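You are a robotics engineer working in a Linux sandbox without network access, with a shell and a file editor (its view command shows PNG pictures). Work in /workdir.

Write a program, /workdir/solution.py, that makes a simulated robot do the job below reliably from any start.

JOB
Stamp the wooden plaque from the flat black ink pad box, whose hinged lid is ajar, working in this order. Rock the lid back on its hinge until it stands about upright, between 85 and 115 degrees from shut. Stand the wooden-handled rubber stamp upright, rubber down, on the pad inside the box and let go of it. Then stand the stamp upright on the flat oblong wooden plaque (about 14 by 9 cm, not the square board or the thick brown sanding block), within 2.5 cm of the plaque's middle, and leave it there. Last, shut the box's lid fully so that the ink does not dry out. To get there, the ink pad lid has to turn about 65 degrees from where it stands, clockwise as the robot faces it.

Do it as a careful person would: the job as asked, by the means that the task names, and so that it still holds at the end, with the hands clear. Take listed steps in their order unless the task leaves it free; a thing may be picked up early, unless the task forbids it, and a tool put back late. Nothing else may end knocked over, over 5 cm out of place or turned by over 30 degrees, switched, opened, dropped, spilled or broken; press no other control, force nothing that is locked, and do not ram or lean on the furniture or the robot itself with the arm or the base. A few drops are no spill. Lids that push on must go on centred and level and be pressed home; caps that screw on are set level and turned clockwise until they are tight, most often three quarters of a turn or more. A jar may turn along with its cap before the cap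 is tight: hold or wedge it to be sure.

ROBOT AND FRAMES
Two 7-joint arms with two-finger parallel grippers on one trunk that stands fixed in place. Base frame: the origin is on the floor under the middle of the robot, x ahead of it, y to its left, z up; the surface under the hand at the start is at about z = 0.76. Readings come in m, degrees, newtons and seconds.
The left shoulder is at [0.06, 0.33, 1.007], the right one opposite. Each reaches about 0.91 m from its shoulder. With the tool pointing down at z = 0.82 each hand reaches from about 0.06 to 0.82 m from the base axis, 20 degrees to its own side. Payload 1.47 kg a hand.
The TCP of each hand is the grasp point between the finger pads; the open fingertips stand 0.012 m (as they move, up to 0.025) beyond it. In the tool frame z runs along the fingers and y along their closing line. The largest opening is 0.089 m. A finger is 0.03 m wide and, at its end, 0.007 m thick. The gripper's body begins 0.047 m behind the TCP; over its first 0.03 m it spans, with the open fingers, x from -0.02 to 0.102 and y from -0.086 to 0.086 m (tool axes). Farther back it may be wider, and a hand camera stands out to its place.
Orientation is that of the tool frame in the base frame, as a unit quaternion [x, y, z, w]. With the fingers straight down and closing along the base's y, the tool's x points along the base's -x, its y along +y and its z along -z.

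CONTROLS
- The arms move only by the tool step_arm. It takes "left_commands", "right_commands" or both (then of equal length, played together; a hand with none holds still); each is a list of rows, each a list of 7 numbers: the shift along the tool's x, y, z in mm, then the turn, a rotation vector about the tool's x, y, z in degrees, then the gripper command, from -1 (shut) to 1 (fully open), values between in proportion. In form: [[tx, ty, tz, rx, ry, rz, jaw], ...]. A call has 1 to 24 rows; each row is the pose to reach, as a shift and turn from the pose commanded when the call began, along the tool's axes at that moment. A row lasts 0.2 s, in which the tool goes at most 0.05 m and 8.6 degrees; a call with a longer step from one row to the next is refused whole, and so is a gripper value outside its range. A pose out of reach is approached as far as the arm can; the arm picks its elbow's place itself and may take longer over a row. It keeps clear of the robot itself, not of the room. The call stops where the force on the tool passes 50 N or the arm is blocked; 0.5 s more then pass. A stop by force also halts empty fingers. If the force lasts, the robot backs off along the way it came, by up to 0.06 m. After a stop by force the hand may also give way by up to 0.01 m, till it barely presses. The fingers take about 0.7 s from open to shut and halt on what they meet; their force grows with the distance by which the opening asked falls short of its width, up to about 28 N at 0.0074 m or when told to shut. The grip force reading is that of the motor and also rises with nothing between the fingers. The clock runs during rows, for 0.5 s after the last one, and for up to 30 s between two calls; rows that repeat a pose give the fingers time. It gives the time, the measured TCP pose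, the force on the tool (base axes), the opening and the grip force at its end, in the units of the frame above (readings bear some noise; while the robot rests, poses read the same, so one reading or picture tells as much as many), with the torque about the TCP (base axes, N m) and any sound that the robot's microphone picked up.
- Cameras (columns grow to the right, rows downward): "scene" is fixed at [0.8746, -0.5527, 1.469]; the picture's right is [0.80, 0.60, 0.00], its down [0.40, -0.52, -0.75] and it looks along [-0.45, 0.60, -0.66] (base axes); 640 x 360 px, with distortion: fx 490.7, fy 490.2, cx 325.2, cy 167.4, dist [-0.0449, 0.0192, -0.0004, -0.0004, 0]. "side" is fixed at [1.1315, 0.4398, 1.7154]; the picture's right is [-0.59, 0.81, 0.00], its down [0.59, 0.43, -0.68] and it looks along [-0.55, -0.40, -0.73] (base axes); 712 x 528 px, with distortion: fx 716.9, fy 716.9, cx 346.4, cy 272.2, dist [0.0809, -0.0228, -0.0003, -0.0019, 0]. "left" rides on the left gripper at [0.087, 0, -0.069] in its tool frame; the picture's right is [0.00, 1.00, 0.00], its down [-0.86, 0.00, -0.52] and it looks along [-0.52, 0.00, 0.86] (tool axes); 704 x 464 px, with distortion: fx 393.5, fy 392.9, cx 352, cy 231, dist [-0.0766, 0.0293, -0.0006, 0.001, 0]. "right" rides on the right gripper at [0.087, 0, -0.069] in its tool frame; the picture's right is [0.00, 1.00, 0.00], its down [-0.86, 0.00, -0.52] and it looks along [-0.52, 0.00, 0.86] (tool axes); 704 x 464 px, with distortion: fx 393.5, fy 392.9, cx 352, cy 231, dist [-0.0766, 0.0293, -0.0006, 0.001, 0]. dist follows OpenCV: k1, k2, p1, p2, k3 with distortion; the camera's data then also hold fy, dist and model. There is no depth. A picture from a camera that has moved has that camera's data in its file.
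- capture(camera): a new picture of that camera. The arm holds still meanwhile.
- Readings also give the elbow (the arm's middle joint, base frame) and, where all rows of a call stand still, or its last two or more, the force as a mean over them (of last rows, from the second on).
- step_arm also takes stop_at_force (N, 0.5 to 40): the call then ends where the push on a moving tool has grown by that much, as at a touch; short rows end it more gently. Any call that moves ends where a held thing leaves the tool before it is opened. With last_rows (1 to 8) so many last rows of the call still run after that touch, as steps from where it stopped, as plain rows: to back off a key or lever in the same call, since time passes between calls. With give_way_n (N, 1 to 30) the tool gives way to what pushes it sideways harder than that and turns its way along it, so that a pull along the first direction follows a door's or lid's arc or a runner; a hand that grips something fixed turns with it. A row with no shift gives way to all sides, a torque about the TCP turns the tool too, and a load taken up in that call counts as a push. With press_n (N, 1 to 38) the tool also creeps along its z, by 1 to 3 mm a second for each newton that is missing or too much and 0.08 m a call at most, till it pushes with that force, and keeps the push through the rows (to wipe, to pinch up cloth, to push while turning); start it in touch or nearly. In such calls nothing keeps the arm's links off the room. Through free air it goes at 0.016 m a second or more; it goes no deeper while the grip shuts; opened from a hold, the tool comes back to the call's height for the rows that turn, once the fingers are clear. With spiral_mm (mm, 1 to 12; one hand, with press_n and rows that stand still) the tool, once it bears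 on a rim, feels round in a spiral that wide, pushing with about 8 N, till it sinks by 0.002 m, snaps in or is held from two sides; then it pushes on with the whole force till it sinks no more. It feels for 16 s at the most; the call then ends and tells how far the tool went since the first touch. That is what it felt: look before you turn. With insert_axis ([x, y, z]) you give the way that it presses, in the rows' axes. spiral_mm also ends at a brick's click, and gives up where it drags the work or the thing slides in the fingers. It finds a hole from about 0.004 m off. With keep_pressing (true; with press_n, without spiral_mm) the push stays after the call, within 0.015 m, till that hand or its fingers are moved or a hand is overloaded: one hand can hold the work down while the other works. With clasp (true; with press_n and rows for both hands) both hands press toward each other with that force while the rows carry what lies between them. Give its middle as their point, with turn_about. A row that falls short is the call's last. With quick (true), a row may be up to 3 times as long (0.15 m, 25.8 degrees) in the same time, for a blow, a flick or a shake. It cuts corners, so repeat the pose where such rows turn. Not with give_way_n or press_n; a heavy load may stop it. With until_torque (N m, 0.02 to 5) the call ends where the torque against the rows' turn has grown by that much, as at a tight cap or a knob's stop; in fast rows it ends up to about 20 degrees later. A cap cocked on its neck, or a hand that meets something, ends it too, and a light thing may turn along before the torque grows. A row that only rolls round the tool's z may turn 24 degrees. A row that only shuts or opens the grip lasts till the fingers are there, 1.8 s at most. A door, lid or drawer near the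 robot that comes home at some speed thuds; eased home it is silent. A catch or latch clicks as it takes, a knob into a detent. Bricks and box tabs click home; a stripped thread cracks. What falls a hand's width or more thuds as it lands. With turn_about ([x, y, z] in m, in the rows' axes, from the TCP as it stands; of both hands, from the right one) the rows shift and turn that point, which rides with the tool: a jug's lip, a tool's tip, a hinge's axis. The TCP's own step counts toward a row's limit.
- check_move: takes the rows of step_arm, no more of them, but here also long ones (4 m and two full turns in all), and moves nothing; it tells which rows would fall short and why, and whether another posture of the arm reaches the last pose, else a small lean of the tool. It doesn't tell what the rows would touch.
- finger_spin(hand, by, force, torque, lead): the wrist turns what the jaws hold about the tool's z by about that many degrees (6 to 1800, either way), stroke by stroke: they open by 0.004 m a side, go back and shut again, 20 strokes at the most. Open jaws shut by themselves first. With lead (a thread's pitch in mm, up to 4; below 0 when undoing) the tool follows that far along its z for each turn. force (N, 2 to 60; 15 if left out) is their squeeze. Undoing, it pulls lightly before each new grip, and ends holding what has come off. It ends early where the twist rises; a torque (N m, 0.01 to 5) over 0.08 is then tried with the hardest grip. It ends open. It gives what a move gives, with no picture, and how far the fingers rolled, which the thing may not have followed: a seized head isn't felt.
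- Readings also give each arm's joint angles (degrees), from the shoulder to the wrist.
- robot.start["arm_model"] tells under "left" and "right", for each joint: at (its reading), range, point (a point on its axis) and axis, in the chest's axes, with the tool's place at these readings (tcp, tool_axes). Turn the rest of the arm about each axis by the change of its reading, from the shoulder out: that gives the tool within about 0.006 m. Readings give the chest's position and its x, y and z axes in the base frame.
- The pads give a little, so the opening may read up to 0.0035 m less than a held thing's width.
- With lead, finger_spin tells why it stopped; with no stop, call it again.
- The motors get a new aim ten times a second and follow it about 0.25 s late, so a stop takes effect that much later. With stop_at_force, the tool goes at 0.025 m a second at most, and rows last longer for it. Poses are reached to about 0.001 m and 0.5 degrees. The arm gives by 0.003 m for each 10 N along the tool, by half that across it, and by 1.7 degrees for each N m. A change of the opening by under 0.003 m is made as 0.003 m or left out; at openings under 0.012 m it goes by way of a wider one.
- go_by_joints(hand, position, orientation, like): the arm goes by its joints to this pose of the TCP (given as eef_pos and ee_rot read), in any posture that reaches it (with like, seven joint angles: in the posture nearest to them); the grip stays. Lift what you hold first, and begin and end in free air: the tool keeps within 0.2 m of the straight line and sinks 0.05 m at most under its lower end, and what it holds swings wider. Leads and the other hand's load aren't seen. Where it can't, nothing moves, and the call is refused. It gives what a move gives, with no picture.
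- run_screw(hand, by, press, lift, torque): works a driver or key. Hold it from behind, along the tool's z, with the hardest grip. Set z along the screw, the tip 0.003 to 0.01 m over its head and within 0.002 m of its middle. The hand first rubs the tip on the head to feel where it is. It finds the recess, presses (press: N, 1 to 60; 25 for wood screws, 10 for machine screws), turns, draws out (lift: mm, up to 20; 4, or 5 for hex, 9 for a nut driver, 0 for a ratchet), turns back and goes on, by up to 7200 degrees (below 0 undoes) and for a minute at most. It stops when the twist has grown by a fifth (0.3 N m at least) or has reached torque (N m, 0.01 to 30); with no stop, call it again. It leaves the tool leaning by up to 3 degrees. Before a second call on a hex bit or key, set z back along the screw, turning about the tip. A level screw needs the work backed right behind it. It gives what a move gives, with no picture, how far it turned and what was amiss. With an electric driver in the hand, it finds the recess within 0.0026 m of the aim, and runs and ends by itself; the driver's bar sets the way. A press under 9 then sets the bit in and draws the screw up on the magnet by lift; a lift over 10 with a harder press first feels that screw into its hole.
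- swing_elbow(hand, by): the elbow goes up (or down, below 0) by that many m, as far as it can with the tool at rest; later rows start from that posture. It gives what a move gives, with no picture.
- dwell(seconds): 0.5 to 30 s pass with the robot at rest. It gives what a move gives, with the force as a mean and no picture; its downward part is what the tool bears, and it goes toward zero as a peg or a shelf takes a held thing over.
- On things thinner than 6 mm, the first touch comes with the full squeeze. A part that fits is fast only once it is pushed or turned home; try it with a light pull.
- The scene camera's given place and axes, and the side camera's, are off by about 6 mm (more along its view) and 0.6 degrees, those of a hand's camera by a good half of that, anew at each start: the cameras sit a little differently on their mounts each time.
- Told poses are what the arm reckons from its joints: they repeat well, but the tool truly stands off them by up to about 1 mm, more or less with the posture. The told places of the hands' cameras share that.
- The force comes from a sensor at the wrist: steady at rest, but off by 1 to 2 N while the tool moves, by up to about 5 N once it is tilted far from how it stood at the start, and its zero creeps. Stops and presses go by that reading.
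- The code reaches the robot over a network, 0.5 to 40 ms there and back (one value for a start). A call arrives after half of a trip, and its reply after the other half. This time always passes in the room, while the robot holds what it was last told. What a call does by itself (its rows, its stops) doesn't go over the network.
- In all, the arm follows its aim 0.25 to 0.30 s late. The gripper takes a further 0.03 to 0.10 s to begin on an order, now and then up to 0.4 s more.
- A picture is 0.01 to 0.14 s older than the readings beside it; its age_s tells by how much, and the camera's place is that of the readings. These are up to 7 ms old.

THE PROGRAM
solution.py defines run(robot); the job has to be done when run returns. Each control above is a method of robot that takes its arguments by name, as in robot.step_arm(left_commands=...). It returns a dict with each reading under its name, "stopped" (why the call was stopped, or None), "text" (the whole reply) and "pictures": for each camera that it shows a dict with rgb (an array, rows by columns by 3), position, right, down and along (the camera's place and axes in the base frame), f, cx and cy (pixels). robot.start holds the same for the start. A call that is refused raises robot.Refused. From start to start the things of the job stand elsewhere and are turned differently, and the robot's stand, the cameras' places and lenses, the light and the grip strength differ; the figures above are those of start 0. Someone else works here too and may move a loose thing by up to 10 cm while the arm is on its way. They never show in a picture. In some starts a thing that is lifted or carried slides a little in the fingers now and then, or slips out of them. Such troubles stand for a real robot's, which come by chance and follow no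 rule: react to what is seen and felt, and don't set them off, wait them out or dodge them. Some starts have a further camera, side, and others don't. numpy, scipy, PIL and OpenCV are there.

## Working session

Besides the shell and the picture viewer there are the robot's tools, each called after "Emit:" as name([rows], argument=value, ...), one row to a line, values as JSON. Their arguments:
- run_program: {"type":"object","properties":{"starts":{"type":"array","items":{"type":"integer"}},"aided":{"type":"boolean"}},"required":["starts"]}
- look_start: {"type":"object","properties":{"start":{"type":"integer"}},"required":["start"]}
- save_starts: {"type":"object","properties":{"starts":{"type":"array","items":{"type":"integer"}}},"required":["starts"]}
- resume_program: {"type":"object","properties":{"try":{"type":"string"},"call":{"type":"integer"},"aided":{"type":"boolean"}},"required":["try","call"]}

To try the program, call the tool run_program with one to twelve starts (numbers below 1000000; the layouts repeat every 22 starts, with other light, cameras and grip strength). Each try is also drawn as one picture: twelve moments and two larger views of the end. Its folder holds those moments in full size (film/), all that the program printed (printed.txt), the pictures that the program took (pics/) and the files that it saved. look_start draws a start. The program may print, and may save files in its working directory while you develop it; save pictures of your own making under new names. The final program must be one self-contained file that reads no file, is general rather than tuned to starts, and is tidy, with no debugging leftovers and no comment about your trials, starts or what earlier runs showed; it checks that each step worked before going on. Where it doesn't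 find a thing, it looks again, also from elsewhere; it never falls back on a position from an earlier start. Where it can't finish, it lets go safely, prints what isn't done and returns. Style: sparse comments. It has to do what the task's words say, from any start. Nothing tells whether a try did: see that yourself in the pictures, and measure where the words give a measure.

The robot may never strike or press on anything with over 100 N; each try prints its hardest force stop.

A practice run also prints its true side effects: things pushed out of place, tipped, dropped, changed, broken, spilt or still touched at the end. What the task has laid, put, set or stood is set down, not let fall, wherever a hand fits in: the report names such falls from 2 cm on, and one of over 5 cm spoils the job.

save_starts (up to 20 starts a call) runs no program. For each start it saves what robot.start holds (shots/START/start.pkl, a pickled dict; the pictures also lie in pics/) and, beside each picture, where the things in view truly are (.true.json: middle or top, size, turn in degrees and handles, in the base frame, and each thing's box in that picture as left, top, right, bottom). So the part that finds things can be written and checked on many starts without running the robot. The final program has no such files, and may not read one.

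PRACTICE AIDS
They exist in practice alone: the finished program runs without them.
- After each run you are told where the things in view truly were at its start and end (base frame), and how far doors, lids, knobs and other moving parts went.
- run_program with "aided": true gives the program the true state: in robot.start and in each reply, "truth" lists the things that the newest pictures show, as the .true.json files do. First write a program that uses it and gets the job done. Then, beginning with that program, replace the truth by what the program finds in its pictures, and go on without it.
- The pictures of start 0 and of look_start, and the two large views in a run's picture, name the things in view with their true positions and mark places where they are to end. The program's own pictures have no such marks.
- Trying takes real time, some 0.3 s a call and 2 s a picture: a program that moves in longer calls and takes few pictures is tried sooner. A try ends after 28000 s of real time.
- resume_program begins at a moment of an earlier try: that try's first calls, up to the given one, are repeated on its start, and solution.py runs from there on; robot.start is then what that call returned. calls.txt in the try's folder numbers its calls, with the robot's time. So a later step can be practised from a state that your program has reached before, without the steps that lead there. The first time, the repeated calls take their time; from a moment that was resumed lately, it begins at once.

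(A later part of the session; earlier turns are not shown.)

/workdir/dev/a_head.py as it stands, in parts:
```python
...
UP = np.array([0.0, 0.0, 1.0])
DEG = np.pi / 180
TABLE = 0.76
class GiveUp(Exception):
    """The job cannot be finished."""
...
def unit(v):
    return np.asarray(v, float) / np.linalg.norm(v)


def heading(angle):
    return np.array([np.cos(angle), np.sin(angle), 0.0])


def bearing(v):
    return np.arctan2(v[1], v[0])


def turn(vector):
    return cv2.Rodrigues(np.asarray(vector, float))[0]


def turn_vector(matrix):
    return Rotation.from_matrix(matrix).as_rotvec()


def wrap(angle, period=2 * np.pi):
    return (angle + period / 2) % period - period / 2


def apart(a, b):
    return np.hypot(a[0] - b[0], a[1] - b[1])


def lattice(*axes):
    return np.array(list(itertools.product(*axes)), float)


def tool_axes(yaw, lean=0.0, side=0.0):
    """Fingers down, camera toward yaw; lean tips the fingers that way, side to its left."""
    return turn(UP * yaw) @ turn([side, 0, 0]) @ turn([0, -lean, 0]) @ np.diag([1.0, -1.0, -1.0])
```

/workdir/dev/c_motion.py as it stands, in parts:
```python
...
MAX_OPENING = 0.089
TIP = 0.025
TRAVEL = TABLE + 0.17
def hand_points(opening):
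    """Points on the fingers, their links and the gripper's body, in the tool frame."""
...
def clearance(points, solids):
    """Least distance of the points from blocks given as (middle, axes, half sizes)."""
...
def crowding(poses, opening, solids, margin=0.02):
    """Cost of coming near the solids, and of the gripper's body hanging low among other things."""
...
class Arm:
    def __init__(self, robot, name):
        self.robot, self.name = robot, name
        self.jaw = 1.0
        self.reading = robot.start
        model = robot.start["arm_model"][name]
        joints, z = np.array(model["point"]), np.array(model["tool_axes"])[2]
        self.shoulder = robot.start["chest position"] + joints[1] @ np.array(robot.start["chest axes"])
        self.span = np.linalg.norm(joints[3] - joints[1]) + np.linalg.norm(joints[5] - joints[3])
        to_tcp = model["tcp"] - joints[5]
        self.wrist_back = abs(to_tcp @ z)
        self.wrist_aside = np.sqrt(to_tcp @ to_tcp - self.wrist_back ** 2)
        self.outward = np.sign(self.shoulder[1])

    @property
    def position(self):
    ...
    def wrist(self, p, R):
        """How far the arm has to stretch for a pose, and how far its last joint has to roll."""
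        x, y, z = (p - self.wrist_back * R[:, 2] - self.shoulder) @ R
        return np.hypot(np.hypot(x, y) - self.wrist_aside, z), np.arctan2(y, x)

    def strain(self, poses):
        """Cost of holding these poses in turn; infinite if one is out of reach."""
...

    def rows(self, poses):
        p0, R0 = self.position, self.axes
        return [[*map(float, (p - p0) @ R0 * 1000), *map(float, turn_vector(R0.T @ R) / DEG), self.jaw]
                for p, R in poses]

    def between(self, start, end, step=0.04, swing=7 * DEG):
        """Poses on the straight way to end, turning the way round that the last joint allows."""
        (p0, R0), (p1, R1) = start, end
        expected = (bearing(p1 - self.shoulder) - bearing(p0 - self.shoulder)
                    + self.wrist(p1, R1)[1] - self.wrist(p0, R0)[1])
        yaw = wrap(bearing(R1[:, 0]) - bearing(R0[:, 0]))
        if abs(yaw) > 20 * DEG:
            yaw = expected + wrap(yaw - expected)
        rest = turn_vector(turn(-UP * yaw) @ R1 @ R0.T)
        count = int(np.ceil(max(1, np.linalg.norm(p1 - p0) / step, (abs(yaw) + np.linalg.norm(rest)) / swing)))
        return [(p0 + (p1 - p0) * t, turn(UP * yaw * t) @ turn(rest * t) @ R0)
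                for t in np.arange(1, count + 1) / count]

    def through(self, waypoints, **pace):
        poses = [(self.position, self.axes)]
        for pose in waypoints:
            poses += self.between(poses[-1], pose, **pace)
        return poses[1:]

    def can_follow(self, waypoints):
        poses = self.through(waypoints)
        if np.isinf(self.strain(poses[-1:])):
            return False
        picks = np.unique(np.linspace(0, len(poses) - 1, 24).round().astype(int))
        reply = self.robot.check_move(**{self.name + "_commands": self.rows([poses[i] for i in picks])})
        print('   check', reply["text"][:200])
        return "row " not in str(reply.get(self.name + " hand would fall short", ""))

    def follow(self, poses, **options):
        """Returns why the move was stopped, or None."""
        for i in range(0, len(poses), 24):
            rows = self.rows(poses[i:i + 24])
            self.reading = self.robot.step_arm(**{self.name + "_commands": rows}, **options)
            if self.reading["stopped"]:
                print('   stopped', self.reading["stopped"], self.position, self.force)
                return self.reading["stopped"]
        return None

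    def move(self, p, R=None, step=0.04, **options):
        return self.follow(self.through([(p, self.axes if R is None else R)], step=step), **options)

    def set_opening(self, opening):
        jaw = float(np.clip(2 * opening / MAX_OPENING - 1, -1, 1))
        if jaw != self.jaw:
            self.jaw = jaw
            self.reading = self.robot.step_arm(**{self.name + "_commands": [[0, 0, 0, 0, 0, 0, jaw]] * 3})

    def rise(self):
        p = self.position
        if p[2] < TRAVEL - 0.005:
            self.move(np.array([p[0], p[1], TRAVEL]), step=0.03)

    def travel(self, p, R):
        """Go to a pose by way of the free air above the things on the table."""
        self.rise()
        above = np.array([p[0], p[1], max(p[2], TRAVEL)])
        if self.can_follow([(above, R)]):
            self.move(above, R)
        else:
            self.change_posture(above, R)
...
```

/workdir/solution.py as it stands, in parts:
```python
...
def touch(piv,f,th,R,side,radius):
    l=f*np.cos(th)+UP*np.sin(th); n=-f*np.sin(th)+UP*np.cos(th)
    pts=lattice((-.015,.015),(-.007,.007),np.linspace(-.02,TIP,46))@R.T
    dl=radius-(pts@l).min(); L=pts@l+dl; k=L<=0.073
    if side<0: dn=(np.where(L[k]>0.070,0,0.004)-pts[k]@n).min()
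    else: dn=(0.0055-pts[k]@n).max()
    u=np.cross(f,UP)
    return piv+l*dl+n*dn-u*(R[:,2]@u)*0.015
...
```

Emit:
run_program(starts=[9], aided=true)

```text
start 9: the program ran to its end; ended at 155 s after 102 calls; force stops 0; side effects: none; picture: runs/005_start9/film.png
truly, at the start (base frame, m): ink pad lid middle [0.591, -0.102, 0.797], turned to 34.8 degrees (shut 0.0, open 180.0); rubber stamp middle [0.541, 0.187, 0.794], turned -90.0 degrees; ink pad middle [0.586, -0.108, 0.767], turned -37.0 degrees; wooden plaque top [0.75, 0.02, 0.774], turned 0.0 degrees; small wooden block middle [0.7, 0.14, 0.765], turned -12.0 degrees; small wooden block middle [0.705, 0.245, 0.765], turned 80.0 degrees; paint brush middle [0.5, -0.45, 0.767], turned 0.0 degrees; small wooden block middle [0.738, 0.175, 0.765], turned 8.0 degrees; wooden finial middle [0.79, 0.24, 0.785], turned 0.0 degrees; stir stick middle [0.738, -0.328, 0.761], turned 14.0 degrees; small wooden block middle [0.795, 0.135, 0.765], turned 30.0 degrees; wooden plaque middle [0.75, 0.02, 0.767], turned 0.0 degrees; index card middle [0.735, -0.406, 0.76], turned 0.0 degrees; square base board middle [0.5, -0.55, 0.766], turned 0.0 degrees; spring clamp middle [0.732, -0.504, 0.773], turned 21.0 degrees; battery candle button middle [0.876, 0.1, 0.778], slid to -0.0 (shut 0.0, open 0.003)
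truly, at the end (base frame, m): ink pad lid middle [0.548, -0.126, 0.777], turned to -0.0 degrees (shut 0.0, open 180.0); rubber stamp middle [0.751, 0.017, 0.808], turned -64.0 degrees; ink pad middle [0.549, -0.125, 0.767], turned -45.0 degrees; wooden plaque top [0.75, 0.02, 0.774], turned 0.0 degrees; adhesive tube cap middle [0.437, 0.647, 0.779], turned -9.0 degrees; craft adhesive tube middle [0.446, 0.709, 0.771], turned -9.0 degrees; wooden plaque middle [0.75, 0.02, 0.767], turned 0.0 degrees; stir stick middle [0.738, -0.328, 0.761], turned 14.0 degrees; wooden slat middle [0.55, 0.619, 0.773], turned 101.0 degrees; paint brush middle [0.5, -0.45, 0.767], turned 0.0 degrees; index card middle [0.735, -0.406, 0.76], turned 0.0 degrees; small wooden block middle [0.7, 0.14, 0.765], turned -12.0 degrees; chalk paint jar middle [0.895, -0.17, 0.798], turned -90.0 degrees; sanding block middle [0.898, -0.035, 0.775], turned 64.0 degrees; small wooden block middle [0.738, 0.175, 0.765], turned 8.0 degrees; candle holder middle [0.699, 0.573, 0.822], turned 0.0 degrees
truly, parts that move: ink pad lid turns from 0 (shut) to 180 (open) degrees: 34.8 at the start, -0 to 117.2 on the way, -0 at the end; battery candle button slides from 0 (shut) to 3 (open) mm: -0 at the start, -0 to -0 on the way, -0 at the end
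 4 -63.0 None
   stopped stopped in row 12 (right hand): the force on the tool changed by as much as was asked; the commanded pose now lies on the row's line, as far along as the tool got [0.7488 0.0195 0.836 ] [0.2 0.1 0.5]
down 132.8 [0.7488 0.0195 0.836 ] [0.2 0.1 0.5] 0.0263 lid 97.5 [0.549, -0.125, 0.767] -45.0 stamp [0.75, 0.019, 0.81] 3 -63.0 None
[0.74877998 0.01938097 0.83475877]
let go 134.2 [0.7488 0.0195 0.8361] [0.1 0.1 0.2] 0.0599 lid 97.5 [0.549, -0.125, 0.767] -45.0 stamp [0.751, 0.017, 0.808] 0 -64.0 None
up 136.3 [0.749  0.0203 0.9289] [ 0.  -0.2  0.1] 0.0599 lid 97.5 [0.549, -0.125, 0.767] -45.0 stamp [0.751, 0.017, 0.808] 0 -64.0 None
   check every row is in reach
   at right [ 0.6054 -0.0715  0.9055] [40.4, 30.2, -19.2, 87.7, 10.3, 64.1, -25.9] 20.0
pre 143.3 [ 0.6026 -0.0722  0.846 ] [0.3 0.  0.4] 0.0 lid 97.5 [0.549, -0.125, 0.767] -45.0 stamp [0.751, 0.017, 0.808] 0 -64.0 None
shut 0 150.5 [ 0.5293 -0.1465  0.8098] [0.1 0.  0.2] 0.0 lid 5.5 [0.549, -0.125, 0.767] -45.0 stamp [0.751, 0.017, 0.808] 0 -64.0 None
   stopped stopped in row 10 (right hand): the force on the tool changed by as much as was asked; the commanded pose now lies on the row's line, as far along as the tool got [ 0.5292 -0.1463  0.8027] [0.2 0.  0.7]
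pressed 152.9 [ 0.5292 -0.1463  0.8027] [0.2 0.  0.7] 0.0 lid -0.0 [0.549, -0.125, 0.767] -45.0 stamp [0.751, 0.017, 0.808] 0 -64.0 None
time_s: 152.9
left_eef_pos: [0.3433, 0.6127, 1.0398]
left_ee_rot: [0.923, 0.385, 0.002, 0.002]
left_contact_force: [-0.2, -0.1, -0.1]
left_wrist_torque: [0.02, -0.03, 0.0]
left_opening: 0.0888
left_grasp_force: 0.0
left_joint angles: [-92.0, -20.9, 40.0, 120.5, 14.0, 76.2, -12.1]
left_elbow: [0.096, 0.2639, 1.295]
right_eef_pos: [0.5292, -0.1463, 0.8027]
right_ee_rot: [0.924, 0.383, 0.001, 0.0]
right_contact_force: [0.2, 0.0, 0.7]
right_wrist_torque: [0.02, 0.02, 0.0]
right_opening: 0.0
right_grasp_force: 19.3
right_joint angles: [39.2, 21.1, -18.3, 120.2, 10.2, 40.0, -30.9]
right_elbow: [0.1882, -0.247, 1.2619]
right joints allow a turn about the tool's z of: [240.0, -190.0]
chest position: [-0.0, -0.0001, 1.0068]
chest axes: [[1.0, 0.0, 0.0], [0.0, 1.0, 0.0], [0.0, 0.0, 1.0]]
heard: thud
stopped in row 10 (right hand): the force on the tool changed by as much as was asked; the commanded pose now lies on the row's line, as far along as the tool got
up 154.5 [ 0.5302 -0.147   0.9295] [ 0.1  0.1 -0.2] 0.0 lid -0.0 [0.549, -0.125, 0.767] -45.0 stamp [0.751, 0.017, 0.808] 0 -64.0 None
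```

```bash
cd /workdir; grep -v '^left_\|^right_\|^chest' runs/005_start9/printed.txt | cut -c1-200
```

```text
   check left hand would fall short: row 20, 21, 22, 23, 24 (row 20: the arm would meet the robot's body; short by 0.005 m and 141.0 degrees; another posture of the arm reaches the last pose)
   by joints
   at left [0.3436 0.6127 1.04  ] [-92.5, -20.8, 40.6, 120.2, 13.6, 76.4, -12.3] 0.0
   check every row is in reach
   at right [ 0.5398 -0.1693  0.8686] [81.1, 14.4, -66.4, 132.4, 57.2, 32.9, -82.4] 42.0
pre 13.7 [ 0.5555 -0.149   0.8141] [-0.1 -0.1 -0.1] 0.0 lid 34.8 [0.586, -0.108, 0.767] -37.0 stamp [0.541, 0.187, 0.794] 0 -90.0 None
a 16.3 [ 0.5711 -0.1267  0.8349] [-0.3  0.  -0.3] 0.0 lid 55.0 [0.586, -0.108, 0.767] -37.0 stamp [0.541, 0.187, 0.794] 0 -90.0 None
opened 25 20.1 [ 0.6176 -0.066   0.8572] [ 0.1 -0.2  0.1] 0.0 lid 117.0 [0.586, -0.108, 0.767] -37.0 stamp [0.541, 0.187, 0.794] 0 -90.0 None
up 22.2 [ 0.6054 -0.0823  0.9305] [ 0.1  0.1 -0.3] 0.0 lid 117.0 [0.586, -0.108, 0.767] -37.0 stamp [0.541, 0.187, 0.794] 0 -90.0 None
   check every row is in reach
   at right [ 0.6467 -0.0283  0.8946] [56.8, 54.0, -53.5, 66.2, 41.8, 78.3, -45.0] 26.0
pre 26.0 [ 0.6451 -0.0282  0.8332] [0.1 0.  0. ] 0.0 lid 117.2 [0.572, -0.117, 0.767] -40.0 stamp [0.541, 0.187, 0.794] 0 -90.0 None
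shut 35 32.4 [ 0.5751 -0.1225  0.83  ] [0.1 0.  0.3] 0.0 lid 66.5 [0.534, -0.142, 0.767] -45.0 stamp [0.541, 0.187, 0.794] 0 -90.0 None
up 33.8 [ 0.5748 -0.122   0.9297] [-0.3  0.1  0. ] 0.0 lid 66.2 [0.533, -0.142, 0.767] -45.0 stamp [0.541, 0.187, 0.794] 0 -90.0 None
   check every row is in reach
   at right [ 0.5074 -0.1681  0.902 ] [111.1, 19.1, -95.6, 132.6, 39.8, 42.6, -56.3] 27.0
pre 37.5 [ 0.5195 -0.1564  0.8441] [ 0.   0.2 -0.1] 0.0 lid 66.2 [0.533, -0.142, 0.767] -45.0 stamp [0.541, 0.187, 0.794] 0 -90.0 None
a 40.1 [ 0.5347 -0.1419  0.8496] [ 0.1 -0.2  0.1] 0.0 lid 76.3 [0.533, -0.142, 0.767] -45.0 stamp [0.541, 0.187, 0.794] 0 -90.0 None
opened 15 43.6 [ 0.5526 -0.1228  0.8623] [-0.2  0.  -0.1] 0.0 lid 99.8 [0.533, -0.142, 0.767] -45.0 stamp [0.541, 0.187, 0.794] 0 -90.0 None
up 45.6 [ 0.5389 -0.136   0.9301] [0.2 0.2 0.1] 0.0 lid 99.8 [0.533, -0.142, 0.767] -45.0 stamp [0.541, 0.187, 0.794] 0 -90.0 None
   check every row is in reach
   at right [ 0.5906 -0.0857  0.9056] [70.2, 40.3, -60.3, 92.3, 36.8, 69.4, -42.7] 20.0
pre 49.2 [ 0.5901 -0.0849  0.8443] [0.1 0.  0.1] 0.0 lid 99.8 [0.533, -0.142, 0.767] -45.0 stamp [0.541, 0.187, 0.794] 0 -90.0 None
shut 35 55.6 [ 0.5216 -0.1534  0.8294] [0.4 0.1 0.1] 0.0 lid 22.0 [0.533, -0.142, 0.767] -45.0 stamp [0.541, 0.187, 0.794] 0 -90.0 None
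up 57.0 [ 0.5218 -0.1543  0.9301] [-0.2  0.2  0.1] 0.0 lid 22.0 [0.533, -0.142, 0.767] -45.0 stamp [0.541, 0.187, 0.794] 0 -90.0 None
   check every row is in reach
   at right [ 0.489  -0.1864  0.8503] [94.1, 18.6, -77.3, 133.0, 31.1, 42.5, -50.0] 27.0
pre 62.4 [ 0.4933 -0.1824  0.79  ] [0.1 0.1 0.1] 0.0 lid 22.0 [0.533, -0.142, 0.767] -45.0 stamp [0.541, 0.187, 0.794] 0 -90.0 None
a 65.0 [ 0.5119 -0.1636  0.8299] [ 0.2 -0.1  0.1] 0.0 lid 32.4 [0.541, -0.134, 0.767] -45.0 stamp [0.541, 0.187, 0.794] 0 -90.0 None
opened 5 68.6 [ 0.5546 -0.1191  0.8593] [0.1 0.1 0.4] 0.0 lid 81.9 [0.548, -0.126, 0.767] -45.0 stamp [0.541, 0.187, 0.794] 0 -90.0 None
up 70.7 [ 0.5399 -0.1335  0.9306] [0.  0.2 0. ] 0.0 lid 82.0 [0.548, -0.126, 0.767] -45.0 stamp [0.541, 0.187, 0.794] 0 -90.0 None
   check every row is in reach
   at right [ 0.59   -0.0837  0.9115] [69.2, 38.3, -58.2, 92.1, 34.2, 68.8, -40.9] 20.0
pre 74.1 [ 0.5911 -0.0832  0.8516] [ 0.3 -0.2  0.4] 0.0 lid 82.0 [0.548, -0.126, 0.767] -45.0 stamp [0.541, 0.187, 0.794] 0 -90.0 None
shut 35 80.7 [ 0.5354 -0.1385  0.83  ] [0.  0.1 0.3] 0.0 lid 22.5 [0.548, -0.126, 0.767] -45.0 stamp [0.541, 0.187, 0.794] 0 -90.0 None
up 82.1 [ 0.5356 -0.1385  0.9304] [ 0.2 -0.1  0.1] 0.0 lid 22.5 [0.548, -0.126, 0.767] -45.0 stamp [0.541, 0.187, 0.794] 0 -90.0 None
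   check every row is in reach
   at right [ 0.4933 -0.1805  0.8541] [122.7, 0.6, -104.5, 143.7, 27.1, 20.9, -51.2] 31.0
pre 86.0 [ 0.5073 -0.1666  0.7975] [ 0.  -0.1  0.1] 0.0 lid 22.5 [0.548, -0.126, 0.767] -45.0 stamp [0.541, 0.187, 0.794] 0 -90.0 None
a 88.6 [ 0.5259 -0.1485  0.8286] [-0.1 -0.3 -0.2] 0.0 lid 46.0 [0.549, -0.126, 0.767] -45.0 stamp [0.541, 0.187, 0.794] 0 -90.0 None
opened 20 92.2 [ 0.5659 -0.1075  0.8629] [0.1 0.3 0.3] 0.0 lid 97.4 [0.549, -0.126, 0.767] -45.0 stamp [0.541, 0.187, 0.794] 0 -90.0 None
up 94.2 [ 0.5524 -0.123   0.9298] [ 0.1 -0.1 -0.1] 0.0 lid 97.5 [0.549, -0.126, 0.767] -45.0 stamp [0.541, 0.187, 0.794] 0 -90.0 None
   check right hand would fall short: row 7, 8 (row 7: joint 1 at its end (1 is at the shoulder); short by 0.029 m and 4.0 degrees; another posture of the arm reaches the last pose)
   by joints
   at right [0.5403 0.1875 0.8918] [66.5, 44.1, -22.8, 74.0, 0.6, 51.5, 50.8] -52.0
grip 104.1 [0.5397 0.1869 0.8205] [ 0.  -0.4  0.1] 0.0263 lid 97.5 [0.549, -0.126, 0.767] -45.0 stamp [0.542, 0.186, 0.794] 0 -90.0 None
24.3
lifted 106.1 [0.5405 0.1858 0.9209] [-0.4  0.  -1. ] 0.0263 lid 97.5 [0.549, -0.126, 0.767] -45.0 stamp [0.543, 0.186, 0.894] 1 -90.0 None
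over 109.9 [ 0.5469 -0.1265  0.9321] [-0.1 -0.1 -0.8] 0.0263 lid 97.5 [0.549, -0.126, 0.767] -45.0 stamp [0.547, -0.124, 0.907] 3 -45.0 None
   stopped stopped in row 12 (right hand): the force on the tool changed by as much as was asked; the commanded pose now lies on the row's line, as far along as the tool got [ 0.5488 -0.1266  0.8349] 
down 114.7 [ 0.5488 -0.1266  0.8349] [0.4 0.  0.2] 0.0263 lid 97.5 [0.549, -0.126, 0.767] -45.0 stamp [0.549, -0.124, 0.809] 3 -45.0 None
[ 0.54803262 -0.12696738  0.83275877]
let go 116.3 [ 0.5486 -0.1275  0.8351] [0.  0.  0.1] 0.0599 lid 97.5 [0.549, -0.126, 0.767] -45.0 stamp [0.547, -0.123, 0.808] 0 -44.0 None
up 117.7 [ 0.5487 -0.127   0.9306] [-0.1 -0.1  0. ] 0.0599 lid 97.5 [0.549, -0.126, 0.767] -45.0 stamp [0.547, -0.123, 0.808] 0 -44.0 None
   check every row is in reach
   at right [ 0.5459 -0.1244  0.9043] [41.1, 5.3, -19.9, 128.1, 19.5, 30.0, -39.1] 25.0
grip 122.6 [ 0.5453 -0.1236  0.8358] [-0.1 -0.3  0.2] 0.0263 lid 97.5 [0.549, -0.125, 0.767] -45.0 stamp [0.546, -0.123, 0.808] 0 -44.0 None
24.5
lifted 124.6 [ 0.5466 -0.1242  0.9345] [ 0.2  0.1 -0.3] 0.0263 lid 97.5 [0.549, -0.125, 0.767] -45.0 stamp [0.548, -0.123, 0.907] 0 -45.0 None
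over 128.0 [0.749  0.0185 0.9349] [-0.2 -0.3 -0.6] 0.0263 lid 97.5 [0.549, -0.125, 0.767] -45.0 stamp [0.75, 0.017, 0.909] 4 -63.0 None
   stopped stopped in row 12 (right hand): the force on the tool changed by as much as was asked; the commanded pose now lies on the row's line, as far along as the tool got [0.7488 0.0195 0.836 ] [0.
down 132.8 [0.7488 0.0195 0.836 ] [0.2 0.1 0.5] 0.0263 lid 97.5 [0.549, -0.125, 0.767] -45.0 stamp [0.75, 0.019, 0.81] 3 -63.0 None
[0.74877998 0.01938097 0.83475877]
let go 134.2 [0.7488 0.0195 0.8361] [0.1 0.1 0.2] 0.0599 lid 97.5 [0.549, -0.125, 0.767] -45.0 stamp [0.751, 0.017, 0.808] 0 -64.0 None
up 136.3 [0.749  0.0203 0.9289] [ 0.  -0.2  0.1] 0.0599 lid 97.5 [0.549, -0.125, 0.767] -45.0 stamp [0.751, 0.017, 0.808] 0 -64.0 None
   check every row is in reach
   at right [ 0.6054 -0.0715  0.9055] [40.4, 30.2, -19.2, 87.7, 10.3, 64.1, -25.9] 20.0
pre 143.3 [ 0.6026 -0.0722  0.846 ] [0.3 0.  0.4] 0.0 lid 97.5 [0.549, -0.125, 0.767] -45.0 stamp [0.751, 0.017, 0.808] 0 -64.0 None
shut 0 150.5 [ 0.5293 -0.1465  0.8098] [0.1 0.  0.2] 0.0 lid 5.5 [0.549, -0.125, 0.767] -45.0 stamp [0.751, 0.017, 0.808] 0 -64.0 None
   stopped stopped in row 10 (right hand): the force on the tool changed by as much as was asked; the commanded pose now lies on the row's line, as far along as the tool got [ 0.5292 -0.1463  0.8027] 
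pressed 152.9 [ 0.5292 -0.1463  0.8027] [0.2 0.  0.7] 0.0 lid -0.0 [0.549, -0.125, 0.767] -45.0 stamp [0.751, 0.017, 0.808] 0 -64.0 None
time_s: 152.9
right joints allow a turn about the tool's z of: [240.0, -190.0]
heard: thud
stopped in row 10 (right hand): the force on the tool changed by as much as was asked; the commanded pose now lies on the row's line, as far along as the tool got
up 154.5 [ 0.5302 -0.147   0.9295] [ 0.1  0.1 -0.2] 0.0 lid -0.0 [0.549, -0.125, 0.767] -45.0 stamp [0.751, 0.017, 0.808] 0 -64.0 None
```

```bash
cd /workdir; cat > dev/b_things.py <<'E'
# ---------------------------------------------------------------- things

CORNERS = lattice((-1, 1), (-1, 1), (-1, 1))


def block_corners(block):
    middle, axes, half = block
    return middle + (CORNERS * half) @ axes.T


def rings(profile, count=20):
    angles = np.arange(count) * 2 * np.pi / count
    return np.array([(r * np.cos(a), r * np.sin(a), z) for z, r in profile for a in angles])


class Thing:
    """A shape of convex parts; q holds x, y, z of its foot, its yaw, and what else can vary."""

    def __init__(self, q):
        self.q = np.array(q, float)
        self.foot, self.yaw = self.q[:3], self.q[3]

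    def parts(self):
        return [block_corners(block) for block in self.blocks()]


class Box(Thing):
    """Yaw points from the hinge to the front; q[4] is the lid's angle."""
    name = "ink pad box"
    HALF, RIM, PAD = (0.0375, 0.055), 0.012, 0.014
    HINGE, LID, THICK, HOLLOW = 0.0355, 0.073, 0.0055, 0.004

    def __init__(self, q):
        super().__init__(q)
        self.angle = self.q[4]
        self.front = heading(self.yaw)
        self.side = heading(self.yaw + np.pi / 2)
        self.pivot = self.foot - self.HINGE * self.front + self.RIM * UP
        self.top = self.foot + self.PAD * UP

    def lid_axes(self, angle):
        c, s = np.cos(angle), np.sin(angle)
        return np.column_stack([c * self.front + s * UP, self.side, c * UP - s * self.front])

    def blocks(self):
        axes = self.lid_axes(self.angle)
        return [(self.foot + UP * self.RIM / 2, self.lid_axes(0), np.array([*self.HALF, self.RIM / 2])),
                (self.pivot + axes @ [self.HINGE, 0, self.THICK / 2], axes, np.array([*self.HALF, self.THICK / 2]))]


class Plaque(Thing):
    name = "plaque"
    HALF = np.array([0.07, 0.045, 0.007])

    @property
    def top(self):
        return self.foot + UP * 2 * self.HALF[2]

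    def blocks(self):
        return [(self.foot + UP * self.HALF[2], turn(UP * self.yaw), self.HALF)]


class Stamp(Thing):
    """Yaw runs along the block; q[4:6] tips it about its own long and short axis."""
    name = "stamp"
    KNOB_AT, KNOB_WIDTH = 0.057, 0.026
    SHAPE = [CORNERS * [0.03, 0.016, 0.009] + [0, 0, 0.012],
             rings([(0.021, 0.0085), (0.04, 0.007)]),
             rings([(0.04, 0.007), (0.057, 0.013), (0.063, 0.012), (0.0665, 0.008), (0.068, 0.003)])]

    def __init__(self, q):
        super().__init__(q)
        self.axes = turn(UP * self.yaw) @ turn([*self.q[4:6], 0])
        self.knob = self.foot + self.KNOB_AT * self.axes[:, 2]
        self.upright = self.axes[2, 2] > np.cos(15 * DEG)

    def parts(self):
        return [self.foot + part @ self.axes.T for part in self.SHAPE]

    def blocks(self):
        return [(self.foot + 0.0105 * self.axes[:, 2], self.axes, np.array([0.03, 0.016, 0.0105])),
                (self.foot + 0.045 * self.axes[:, 2], self.axes, np.array([0.012, 0.012, 0.023]))]


E
python3 - <<'E'
s=open('dev/c_motion.py').read()
a=s.index("    def rows(self, poses):"); b=s.index("    def between(")
s=s[:a]+'''    def rows(self, poses):
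        p0, R0 = self.position, self.axes
        rows, last = [], np.zeros(3)
        for p, R in poses:
            vector = turn_vector(R0.T @ R) / DEG
            if np.linalg.norm(vector - last) > 180:
                vector -= 360 * unit(vector)
            last = vector
            rows.append([*map(float, (p - p0) @ R0 * 1000), *map(float, vector), self.jaw])
        return rows

'''+s[b:]
a=s.index("    def can_follow(")
s=s[:a]+'''    def can_follow(self, waypoints):
        poses = self.through(waypoints)
        picks = np.unique(np.linspace(0, len(poses) - 1, 24).round().astype(int))
        try:
            reply = self.robot.check_move(**{self.name + "_commands": self.rows([poses[i] for i in picks])})
        except self.robot.Refused as e:
            dbg('   check refused', e)
            return False
        if "fall short" in reply["text"]: dbg('   check', reply["text"][:250])
        return "fall short" not in reply["text"]

    def follow(self, poses, **options):
        """Returns why the move was stopped, or None."""
        for i in range(0, len(poses), 24):
            rows = self.rows(poses[i:i + 24])
            self.reading = self.robot.step_arm(**{self.name + "_commands": rows}, **options)
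            note(self)
            if self.reading["stopped"]:
                dbg('   stopped', self.reading["stopped"][:150], self.position, self.force)
                return self.reading["stopped"]
        return None

    def move(self, p, R=None, step=0.04, **options):
        return self.follow(self.through([(p, self.axes if R is None else R)], step=step), **options)

    def set_opening(self, opening):
        jaw = float(np.clip(2 * opening / MAX_OPENING - 1, -1, 1))
        if jaw != self.jaw:
            self.jaw = jaw
            self.reading = self.robot.step_arm(**{self.name + "_commands": [[0, 0, 0, 0, 0, 0, jaw]] * 3})
            note(self)

    def rise(self, height=TRAVEL):
        p = self.position
        if p[2] < height - 0.005:
            self.move(np.array([p[0], p[1], height]), step=0.03)

    def travel(self, waypoints):
        """Go to the first pose through free air, in a posture from which the others can follow."""
        p, R = waypoints[0]
        if apart(p, self.position) < 0.02 and np.allclose(R, self.axes, atol=0.1):
            way = [(p, R)]
        else:
            self.rise()
            way = [(np.array([p[0], p[1], max(p[2], TRAVEL)]), R), (p, R)]
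        if not self.can_follow(way + waypoints[1:]):
            self.rise(TRAVEL + 0.05)
            way = [(p, R)]
            if not (self.change_posture(np.array([p[0], p[1], max(p[2], TRAVEL + 0.05)]), R)
                    and self.can_follow(waypoints)):
                return False
        self.follow(self.through(way))
        dbg('   at', self.name, self.position, self.reading[self.name + '_joint angles'], np.round(self.wrist(p, R)[1] / DEG))
        return np.linalg.norm(self.position - p) < 0.006

    def change_posture(self, p, R):
        dbg('   by joints')
        like = [self.signs[0] * bearing(p - self.shoulder) / DEG, 25, 0, 95, 0, 60,
                self.signs[1] * self.wrist(p, R)[1] / DEG]
        try:
            self.reading = self.robot.go_by_joints(
                hand=self.name, position=p.tolist(), orientation=Rotation.from_matrix(R).as_quat().tolist(),
                like=[float(angle) for angle in like])
        except self.robot.Refused as e:
            dbg('   refused', e)
            return False
        return not self.reading["stopped"]

    def park(self):
        yaw = self.outward * 30 * DEG
        p = self.shoulder * [1, 1, 0] + 0.44 * heading(yaw) + UP * (TABLE + 0.27)
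        if np.linalg.norm(self.position - p) > 0.02:
            self.travel([(p, tool_axes(yaw))])


'''
s=s.replace('''        self.outward = np.sign(self.shoulder[1])
''','''        self.outward = np.sign(self.shoulder[1])
        self.signs = np.sign([model["axis"][0][2], -z @ model["axis"][6]])
''')
open('dev/c_motion.py','w').write(s)
E
cat > dev/d_plans.py <<'E'
# ---------------------------------------------------------------- plans

LID_OPEN = 100 * DEG
OVERLAP = 0.014
GRIP_OPENING = 0.056
CARRY = TABLE + 0.032


def cheapest(options, count=4):
    """The best few of (cost, ...) tuples."""
    return sorted((o for o in options if np.isfinite(o[0])), key=lambda o: o[0])[:count]


def raised(pose, height):
    return pose[0] + UP * height, pose[1]


def viewpoints(arms, target, distance, toward=None, slant=0.0):
    """Hand poses that show the target above the fingers, from the direction toward if given."""
    options = []
    sight = unit([-0.40, 0, 0.92])
    wanted = -UP if toward is None else -np.cos(slant) * UP - np.sin(slant) * heading(toward)
    for arm in arms:
        outward = bearing(target - arm.shoulder)
        for yaw, lean, side in lattice(range(-135, 136, 15), (-10, 5, 23, 38, 52), (-25, 0, 25)) * DEG:
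            R = tool_axes(outward + yaw, lean, side)
            p = target - R @ (sight * distance + CAMERA_PLACE)
            if p[2] > TABLE + 0.13:
                off = np.arccos(np.clip(R @ sight @ wanted, -1, 1))
                cost = arm.strain([(p, R), (np.array([p[0], p[1], max(p[2], TRAVEL)]), R)])
                options.append((cost + (off / (12 * DEG)) ** 2 + 0.3 * abs(yaw) + abs(side), arm, [(p, R)]))
    return cheapest(options)


def finger_on_lid(box, angle, R, opening):
    """TCP at which the shut fingers touch the lid, from inside when opening, else from outside."""
    along, _, normal = box.lid_axes(angle).T
    down = unit(R[:, 2] - box.side * (R[:, 2] @ box.side))
    facing = np.sign(R[:, 0] @ box.front) * (-1 if opening else 1)
    if opening:
        tip = box.pivot + box.LID * along + OVERLAP * down
        tip -= normal * max(0, OVERLAP * down @ normal - box.HOLLOW)
    else:
        edge = box.pivot + box.LID * along + box.THICK * normal
        tip = edge + OVERLAP * (down if down @ normal > 0 else -along)
    p = tip - R @ [0.015 * facing, 0, TIP]
    if not opening:
        ends = p + lattice((-0.015, 0.015), (-0.007, 0.007), (TIP,)) @ R.T
        p += normal * max(0, box.THICK - ((ends - box.pivot) @ normal).min())
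    return p


def lid_strokes(arms, box, end, solids):
    """Ways to push the lid to the angle end: hover, start, first touch, ..., last touch."""
    opening = end > box.angle
    angles = np.linspace(box.angle, end, int(np.ceil(abs(end - box.angle) / (3 * DEG))) + 1)
    away = box.front * (1 if opening else -1)
    options = []
    for ramp, side, flip in lattice((22, 12, 0, -12, -24), (0, -15, 15, -28, 28, -40, 40), (0, 1)):
        R = tool_axes(box.yaw + np.pi, ramp * DEG, side * DEG) @ turn(UP * np.pi * flip)
        touches = [(finger_on_lid(box, angle, R, opening), R) for angle in angles]
        start = touches[0][0] + 0.012 * away
        if not opening:
            start += 0.008 * box.lid_axes(box.angle)[:, 2] * (box.angle < 70 * DEG)
        hover = start - 0.07 * (R[:, 2] if opening and ramp > 0 else -UP)
        poses = [(hover, R), (start, R)] + touches
        cost = crowding(poses[:2] + touches[::4] + touches[-1:], 0, solids) + (side / 30) ** 2
        body = hand_points(0)
        body = body[body[:, 2] < -0.03]
        for angle, (p, _) in list(zip(angles, touches))[::4]:
            if clearance(p + body @ R.T, Box([*box.q[:4], angle]).blocks()) < 0.004:
                cost = np.inf
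        # A lid that is low is lifted on the slope of the fingers, so that the box is not shoved along.
        cost += ((22 - ramp) / 14) ** 2 if opening and box.angle < 60 * DEG else (ramp / 20) ** 2
        options += [(cost + arm.strain(poses + [raised(poses[-1], 0.07)]), arm, poses) for arm in arms]
    return cheapest(options)


def grip_pose(knob, R):
    return knob - 0.003 * R[:, 2], R


def grip_cost(arm, knob, R, solids):
    pose = grip_pose(knob, R)
    cost = arm.strain([pose, raised(pose, 0.07)])
    return cost + crowding([pose], GRIP_OPENING, solids) if np.isfinite(cost) else cost


def transfers(arms, stamp, foot, yaw, strict, solids):
    """Ways to take the stamp by its knob and stand it at foot: (cost, arm, axes, axes there)."""
    options = []
    yaws = np.arange(0, 360, 15) * DEG
    for arm, lean in itertools.product(arms, np.array([0, 12, 22, 30, 38, 46]) * DEG):
        take = [(y, tool_axes(y, lean)) for y in yaws + stamp.yaw]
        put = [(y, tool_axes(y, lean)) for y in yaws + yaw]
        take = [(grip_cost(arm, stamp.knob, R, solids), y, R) for y, R in take]
        put = [(grip_cost(arm, foot + UP * Stamp.KNOB_AT, R, solids), y, R) for y, R in put]
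        for (c0, y0, R0), (c1, y1, R1) in itertools.product(cheapest(take, 24), cheapest(put, 24)):
            askew = abs(wrap(stamp.yaw + y1 - y0 - yaw, np.pi))
            if not strict or askew < 35 * DEG:
                cost = c0 + c1 + (askew / (20 * DEG)) ** 2 * (1 if strict else 0.03)
                cost += 0.2 * abs(wrap(y1 - y0)) + ((lean - 15 * DEG) / (25 * DEG)) ** 2
                options.append((cost, arm, R0, R1))
    return cheapest(options, 6)


def carry_route(arm, start, end, load, box, clutter):
    """Level waypoints from start to end on which the hand and its load pass the raised lid."""
    shape = np.vstack([load, hand_points(Stamp.KNOB_WIDTH)])
    posts = [box.foot + f * box.front + s * box.side
             for f, s in ((0.09, 0), (0.02, 0.11), (0.02, -0.11), (-0.08, 0.12), (-0.08, -0.12))]
    posts = [np.array([p[0], p[1], end[0][2]]) for p in posts]
    options = []
    for stops in ((), (0,), (1,), (2,), (3, 1), (4, 2), (1, 3), (2, 4)):
        points = [start[0]] + [posts[i] for i in stops] + [end[0]]
        for turn_leg in range(len(points) - 1):
            route = [(p, start[1] if i <= turn_leg else end[1]) for i, p in enumerate(points)]
            poses = [start]
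            for pose in route[1:]:
                poses += arm.between(poses[-1], pose, 0.015, 10 * DEG)
            gap = clearance(np.vstack([p + shape @ R.T for p, R in poses]), box.blocks()[1:])
            track = np.array([p for p, _ in poses])
            steps = np.linalg.norm(np.diff(track, axis=0), axis=1)
            cost = 5 * steps.sum() + 30 * steps @ clutter(track[1:]) + arm.strain(poses)
            options.append((cost + (5 * max(0, 1 - gap / 0.02) ** 2 if gap > 0.005 else np.inf), route[1:]))
    best = cheapest(options, 1)
    if best:
        return best[0][1]
    high = Box.RIM + Box.LID + TABLE + 0.012 - (start[0] + load @ start[1].T)[:, 2].min()
    return [raised(start, high), (end[0] * [1, 1, 0] + UP * (start[0][2] + high), end[1]), end]


E
cat > dev/e4.py <<'E'
import pickle
CAMERA_PLACE=np.array([0.087,0,-0.069])
TR={}; SH=[]; LAST={}
def dbg(*a): print(*a)
def note(x):
    o=x.reading if isinstance(x,Arm) else x
    if isinstance(x,Arm): LAST[x.name]=x.opening
    old={k:TR.get(k) for k in ('rubber stamp','ink pad','wooden plaque')}
    for t in o.get('truth',[]):
        if 'centre' in t: TR[t['name']]=t
    for k in ('ink pad','wooden plaque'):
        if old[k] and apart(old[k]['centre'],TR[k]['centre'])>0.004: print('   MOVED',k,old[k]['centre'],old[k]['yaw'],TR[k]['centre'],TR[k]['yaw'])
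    if 'heard' in o: print('   heard',o['heard'])
def tbox(): p=TR['ink pad']; return Box([*p['centre'][:2],TABLE,(p['yaw']-90)*DEG,TR['ink pad lid']['now']*DEG])
def tstamp(): p=TR['rubber stamp']; return Stamp([*p['centre'][:2],p['centre'][2]-0.034,p['yaw']*DEG,0,0])
def tplaque(): p=TR['wooden plaque']; return Plaque([*p['centre'][:2],TABLE,p['yaw']*DEG])
def run(robot):
    np.set_printoptions(precision=4,suppress=True)
    arms=[Arm(robot,'left'),Arm(robot,'right')]; note(robot.start)
    def cap(c,tag):
        o=robot.capture(camera=c); note(o); SH.append(dict(cam=c,pic=o['pictures'][c],truth=dict(TR),tag=tag,opening=LAST.get(c,0.0889),pose=[(a.position,a.axes,a.opening) for a in arms]))
    def show(arm,tag):
        print(tag,arm.reading['time_s'],arm.name,arm.position,arm.force,arm.opening,'lid',TR['ink pad lid']['now'],TR['ink pad']['centre'],TR['ink pad']['yaw'],'stamp',TR['rubber stamp']['centre'],TR['rubber stamp']['tilt'],TR['rubber stamp']['yaw'])
    def take(opts):
        for o in opts:
            arm=o[1]
            [a.park() for a in arms if a is not arm]
            if arm.travel(o[2]): return o
        raise GiveUp('no way')
    def look(t,d,tag,toward=None,slant=0):
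        o=take(viewpoints(arms,t,d,toward,slant)); o[1].set_opening(0.089); cap(o[1].name,tag)
    def lid(end):
        for k in range(3):
            box=tbox(); c,arm,poses=take(lid_strokes(arms,box,end,tstamp().blocks()))
            cap(arm.name,'lid hover')
            if apart(box.foot,tbox().foot)<0.004: break
        print('lid cost',c,poses[0][1][:,2],poses[0][1][:,0])
        arm.set_opening(0); arm.move(*poses[1],step=0.005,stop_at_force=4); arm.follow(arm.through(poses[2:3],step=0.004)+poses[3:]); show(arm,'lid')
        if end<10*DEG:
            arm.move(arm.position-UP*0.014,step=0.0006,stop_at_force=3); show(arm,'pressed')
        else: arm.move(arm.position+box.front*0.015,step=0.01)
        arm.rise(); show(arm,'up')
    def transfer(target,strict):
        for k in range(4):
            st=tstamp(); box=tbox(); t=target(); yaw=t.yaw+(np.pi/2 if strict else 0)
            opts=[]
            for c,arm,R0,R1 in transfers(arms,st,t.top,yaw,strict,box.blocks()[1:]):
                g=grip_pose(st.knob,R0); e=grip_pose(t.top+UP*Stamp.KNOB_AT,R1)
                load=(np.vstack(st.parts())[::3]-g[0])@R0
                up=raised(g,CARRY-st.foot[2]); route=carry_route(arm,up,raised(e,CARRY-t.top[2]),load,box,lambda P:(P[:,0]<0.43)*1.)
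                opts.append((c,arm,[raised(g,0.07),g,up]+route+[e]))
            c,arm,W=take(opts); arm.set_opening(GRIP_OPENING); cap(arm.name,'stamp hover')
            if apart(st.foot,tstamp().foot)>0.004: print('   MOVED stamp',st.foot,tstamp().foot); continue
            print('transfer cost',c,W[0][1][:,2],W[-1][1][:,2],[w[0].round(2).tolist() for w in W[2:-1]])
            arm.move(*W[1],step=0.005,stop_at_force=4); arm.set_opening(0); show(arm,'grip')
            if arm.opening<0.02: arm.set_opening(GRIP_OPENING); arm.rise(); cap(arm.name,'missed'); continue
            s=arm.move(*W[2],step=0.008); show(arm,'lifted'); cap(arm.name,'held')
            for w in W[3:-1]:
                if not s: s=arm.follow(arm.through([w],step=0.02,swing=5*DEG)); show(arm,'carried')
            cap(arm.name,'over')
            if s or arm.opening<0.02:
                print('LOST'); arm.set_opening(GRIP_OPENING); arm.rise(); cap(arm.name,'lost'); cap('scene','lost'); show(arm,'lost')
                if TR['rubber stamp']['tilt']>15: raise GiveUp('fell')
                continue
            d=(target().top-t.top); arm.move(W[-2][0]+d,step=0.01)
            arm.move(W[-1][0]+d-UP*0.008,step=0.0015,stop_at_force=3); show(arm,'down')
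            arm.set_opening(GRIP_OPENING); arm.move(arm.position+UP*0.07,step=0.015); cap(arm.name,'left it'); show(arm,'left it')
            return
    try:
        for a in arms:
            y=a.outward*0.24; a.travel([(np.array([0.53,y,1.12]),tool_axes(0,20*DEG))])
        for c in robot.start['pictures']: cap(c,'survey')
        b=tbox(); look(b.foot+UP*0.025,0.26,'box look',b.yaw,25*DEG)
        lid(LID_OPEN)
        b=tbox(); look(b.foot+UP*0.035,0.27,'open look',b.yaw,25*DEG); cap('scene','open')
        look(tstamp().foot+UP*0.03,0.24,'stamp look')
        transfer(tbox,True); cap('scene','inked')
        look(tplaque().foot,0.27,'plaque look')
        transfer(tplaque,False)
        look(tplaque().foot+UP*0.03,0.25,'stamped look',bearing(arms[0].shoulder*[1,0,1]-tplaque().foot),30*DEG)
        lid(5*DEG)
        b=tbox(); look(b.foot+UP*0.01,0.24,'shut look',b.yaw+np.pi/2,30*DEG); cap('scene','end')
    except GiveUp as e: print('GIVEUP',e)
    pickle.dump(SH,open('shots.pkl','wb'))
E
cat dev/a_head.py dev/b_things.py dev/c_motion.py dev/d_plans.py dev/e4.py > solution.py
```

```text
(no output)
```

Emit:
run_program(starts=[4], aided=true)

```text
start 4: the program ran to its end; ended at 151 s after 95 calls; force stops 0; side effects: none; picture: runs/006_start4/film.png
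truly, at the start (base frame, m): ink pad lid middle [0.775, -0.158, 0.797], turned to 34.8 degrees (shut 0.0, open 180.0); rubber stamp middle [0.625, 0.194, 0.794], turned -90.0 degrees; ink pad middle [0.779, -0.151, 0.767], turned 147.0 degrees; wooden plaque top [0.8, 0.02, 0.774], turned 0.0 degrees; small wooden block middle [0.75, 0.14, 0.765], turned -12.0 degrees; paint brush middle [0.55, -0.45, 0.767], turned 0.0 degrees; small wooden block middle [0.755, 0.245, 0.765], turned 80.0 degrees; small wooden block middle [0.788, 0.175, 0.765], turned 8.0 degrees; wooden plaque middle [0.8, 0.02, 0.767], turned 0.0 degrees
truly, at the end (base frame, m): ink pad lid middle [0.776, -0.156, 0.777], turned to -0.0 degrees (shut 0.0, open 180.0); rubber stamp middle [0.801, 0.02, 0.808], turned -60.0 degrees; ink pad middle [0.775, -0.157, 0.767], turned 147.0 degrees; wooden plaque top [0.8, 0.02, 0.774], turned 0.0 degrees; stir stick middle [0.788, -0.328, 0.761], turned 14.0 degrees; wooden plaque middle [0.8, 0.02, 0.767], turned 0.0 degrees; lid middle [0.945, -0.17, 0.832], turned -90.0 degrees; chalk paint jar middle [0.945, -0.17, 0.798], turned -90.0 degrees; adhesive tube cap middle [0.487, 0.647, 0.779], turned -9.0 degrees; index card middle [0.785, -0.406, 0.76], turned 0.0 degrees; wooden slat middle [0.6, 0.619, 0.773], turned 101.0 degrees; craft adhesive tube middle [0.496, 0.709, 0.771], turned -9.0 degrees; sanding block middle [0.948, -0.035, 0.775], turned 64.0 degrees; paint cup middle [0.968, -0.275, 0.78], turned 0.0 degrees; small wooden block middle [0.75, 0.14, 0.765], turned -12.0 degrees; paint brush middle [0.55, -0.45, 0.767], turned 0.0 degrees
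truly, parts that move: ink pad lid turns from 0 (shut) to 180 (open) degrees: 34.8 at the start, -0 to 94.1 on the way, -0 at the end; battery candle button slides from 0 (shut) to 3 (open) mm: -0 at the start, -0 to -0 on the way, -0 at the end
 0.808] 0 -33.0
left it 82.4 right [ 0.7755 -0.1595  0.9028] [-0.6 -0.2 -0.5] 0.0559 lid 94.1 [0.776, -0.158, 0.767] 147.0 stamp [0.776, -0.158, 0.808] 0 -33.0
   at right [ 0.4417 -0.5516  1.0295] [-44.2, -7.6, 13.1, 114.8, 2.1, 72.4, -2.1] 0.0
   at left [0.7527 0.0393 0.9322] [18.9, 43.1, 5.9, 68.9, -5.4, 45.2, 2.9] 0.0
   at left [0.4417 0.5514 1.0307] [-9.3, -8.0, -19.4, 114.7, -2.9, 72.5, 2.1] -0.0
   at right [ 0.7767 -0.1604  0.9023] [-16.1, 50.0, 37.6, 72.8, -6.8, 44.2, -47.4] 51.0
transfer cost 2.1079250876963362 [ 0.2723  0.4193 -0.866 ] [ 0.433  0.25  -0.866] [[0.78, -0.16, 0.85], [0.8, 0.02, 0.85]]
grip 106.5 right [ 0.7748 -0.1593  0.8332] [-0.7 -0.2 -0.1] 0.0265 lid 94.1 [0.775, -0.157, 0.767] 147.0 stamp [0.776, -0.158, 0.808] 0 -33.0
lifted 107.7 right [ 0.7747 -0.1586  0.8507] [-0.8 -0.2 -0.8] 0.0265 lid 94.1 [0.775, -0.157, 0.767] 147.0 stamp [0.776, -0.157, 0.826] 1 -33.0
carried 110.2 right [0.7994 0.019  0.8522] [-0.7  0.  -0.6] 0.0265 lid 94.1 [0.775, -0.157, 0.767] 147.0 stamp [0.801, 0.02, 0.827] 0 -60.0
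   stopped stopped in row 15 (right hand): the force on the tool changed by as much as was asked; the commanded pose now lies on the row's line, as far along as  [0.7991 0.0191 0.8333] [-0.4 -0.1  0.2]
down 114.5 right [0.7991 0.0191 0.8333] [-0.4 -0.1  0.2] 0.0265 lid 94.1 [0.775, -0.157, 0.767] 147.0 stamp [0.801, 0.02, 0.808] 0 -60.0
left it 117.8 right [0.7987 0.0192 0.9036] [-0.7  0.  -0.1] 0.0559 lid 94.1 [0.775, -0.157, 0.767] 147.0 stamp [0.801, 0.02, 0.808] 0 -60.0
   at right [ 0.6826 -0.0013  0.8996] [65.5, 40.4, -45.4, 109.2, -24.9, -10.3, 56.6] -33.0
   at right [ 0.7332 -0.2221  0.9223] [-15.8, 43.7, 34.7, 71.1, -16.2, 63.1, -41.3] 50.0
lid cost 1.6131676392316194 [ 0.1132  0.1744 -0.9781] [0.5327 0.8203 0.2079]
lid 141.4 right [ 0.7761 -0.1551  0.8069] [-0.7 -0.3 -0.5] 0.0 lid 3.3 [0.775, -0.157, 0.767] 147.0 stamp [0.801, 0.02, 0.808] 0 -60.0
   heard thud
   stopped stopped in row 9 (right hand): the force on the tool changed by as much as was asked; the commanded pose now lies on the row's line, as far along as t [ 0.7764 -0.1554  0.8047] [-0.5 -0.3  0.3]
pressed 143.7 right [ 0.7764 -0.1554  0.8047] [-0.5 -0.3  0.3] 0.0 lid -0.0 [0.775, -0.157, 0.767] 147.0 stamp [0.801, 0.02, 0.808] 0 -60.0
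up 146.1 right [ 0.7753 -0.1556  0.9294] [-0.7 -0.2 -0.3] 0.0 lid -0.0 [0.775, -0.157, 0.767] 147.0 stamp [0.801, 0.02, 0.808] 0 -60.0
   at right [ 0.6977 -0.1683  0.8993] [-10.6, 26.0, 24.5, 110.8, -34.4, 13.5, -23.8] 49.0
```

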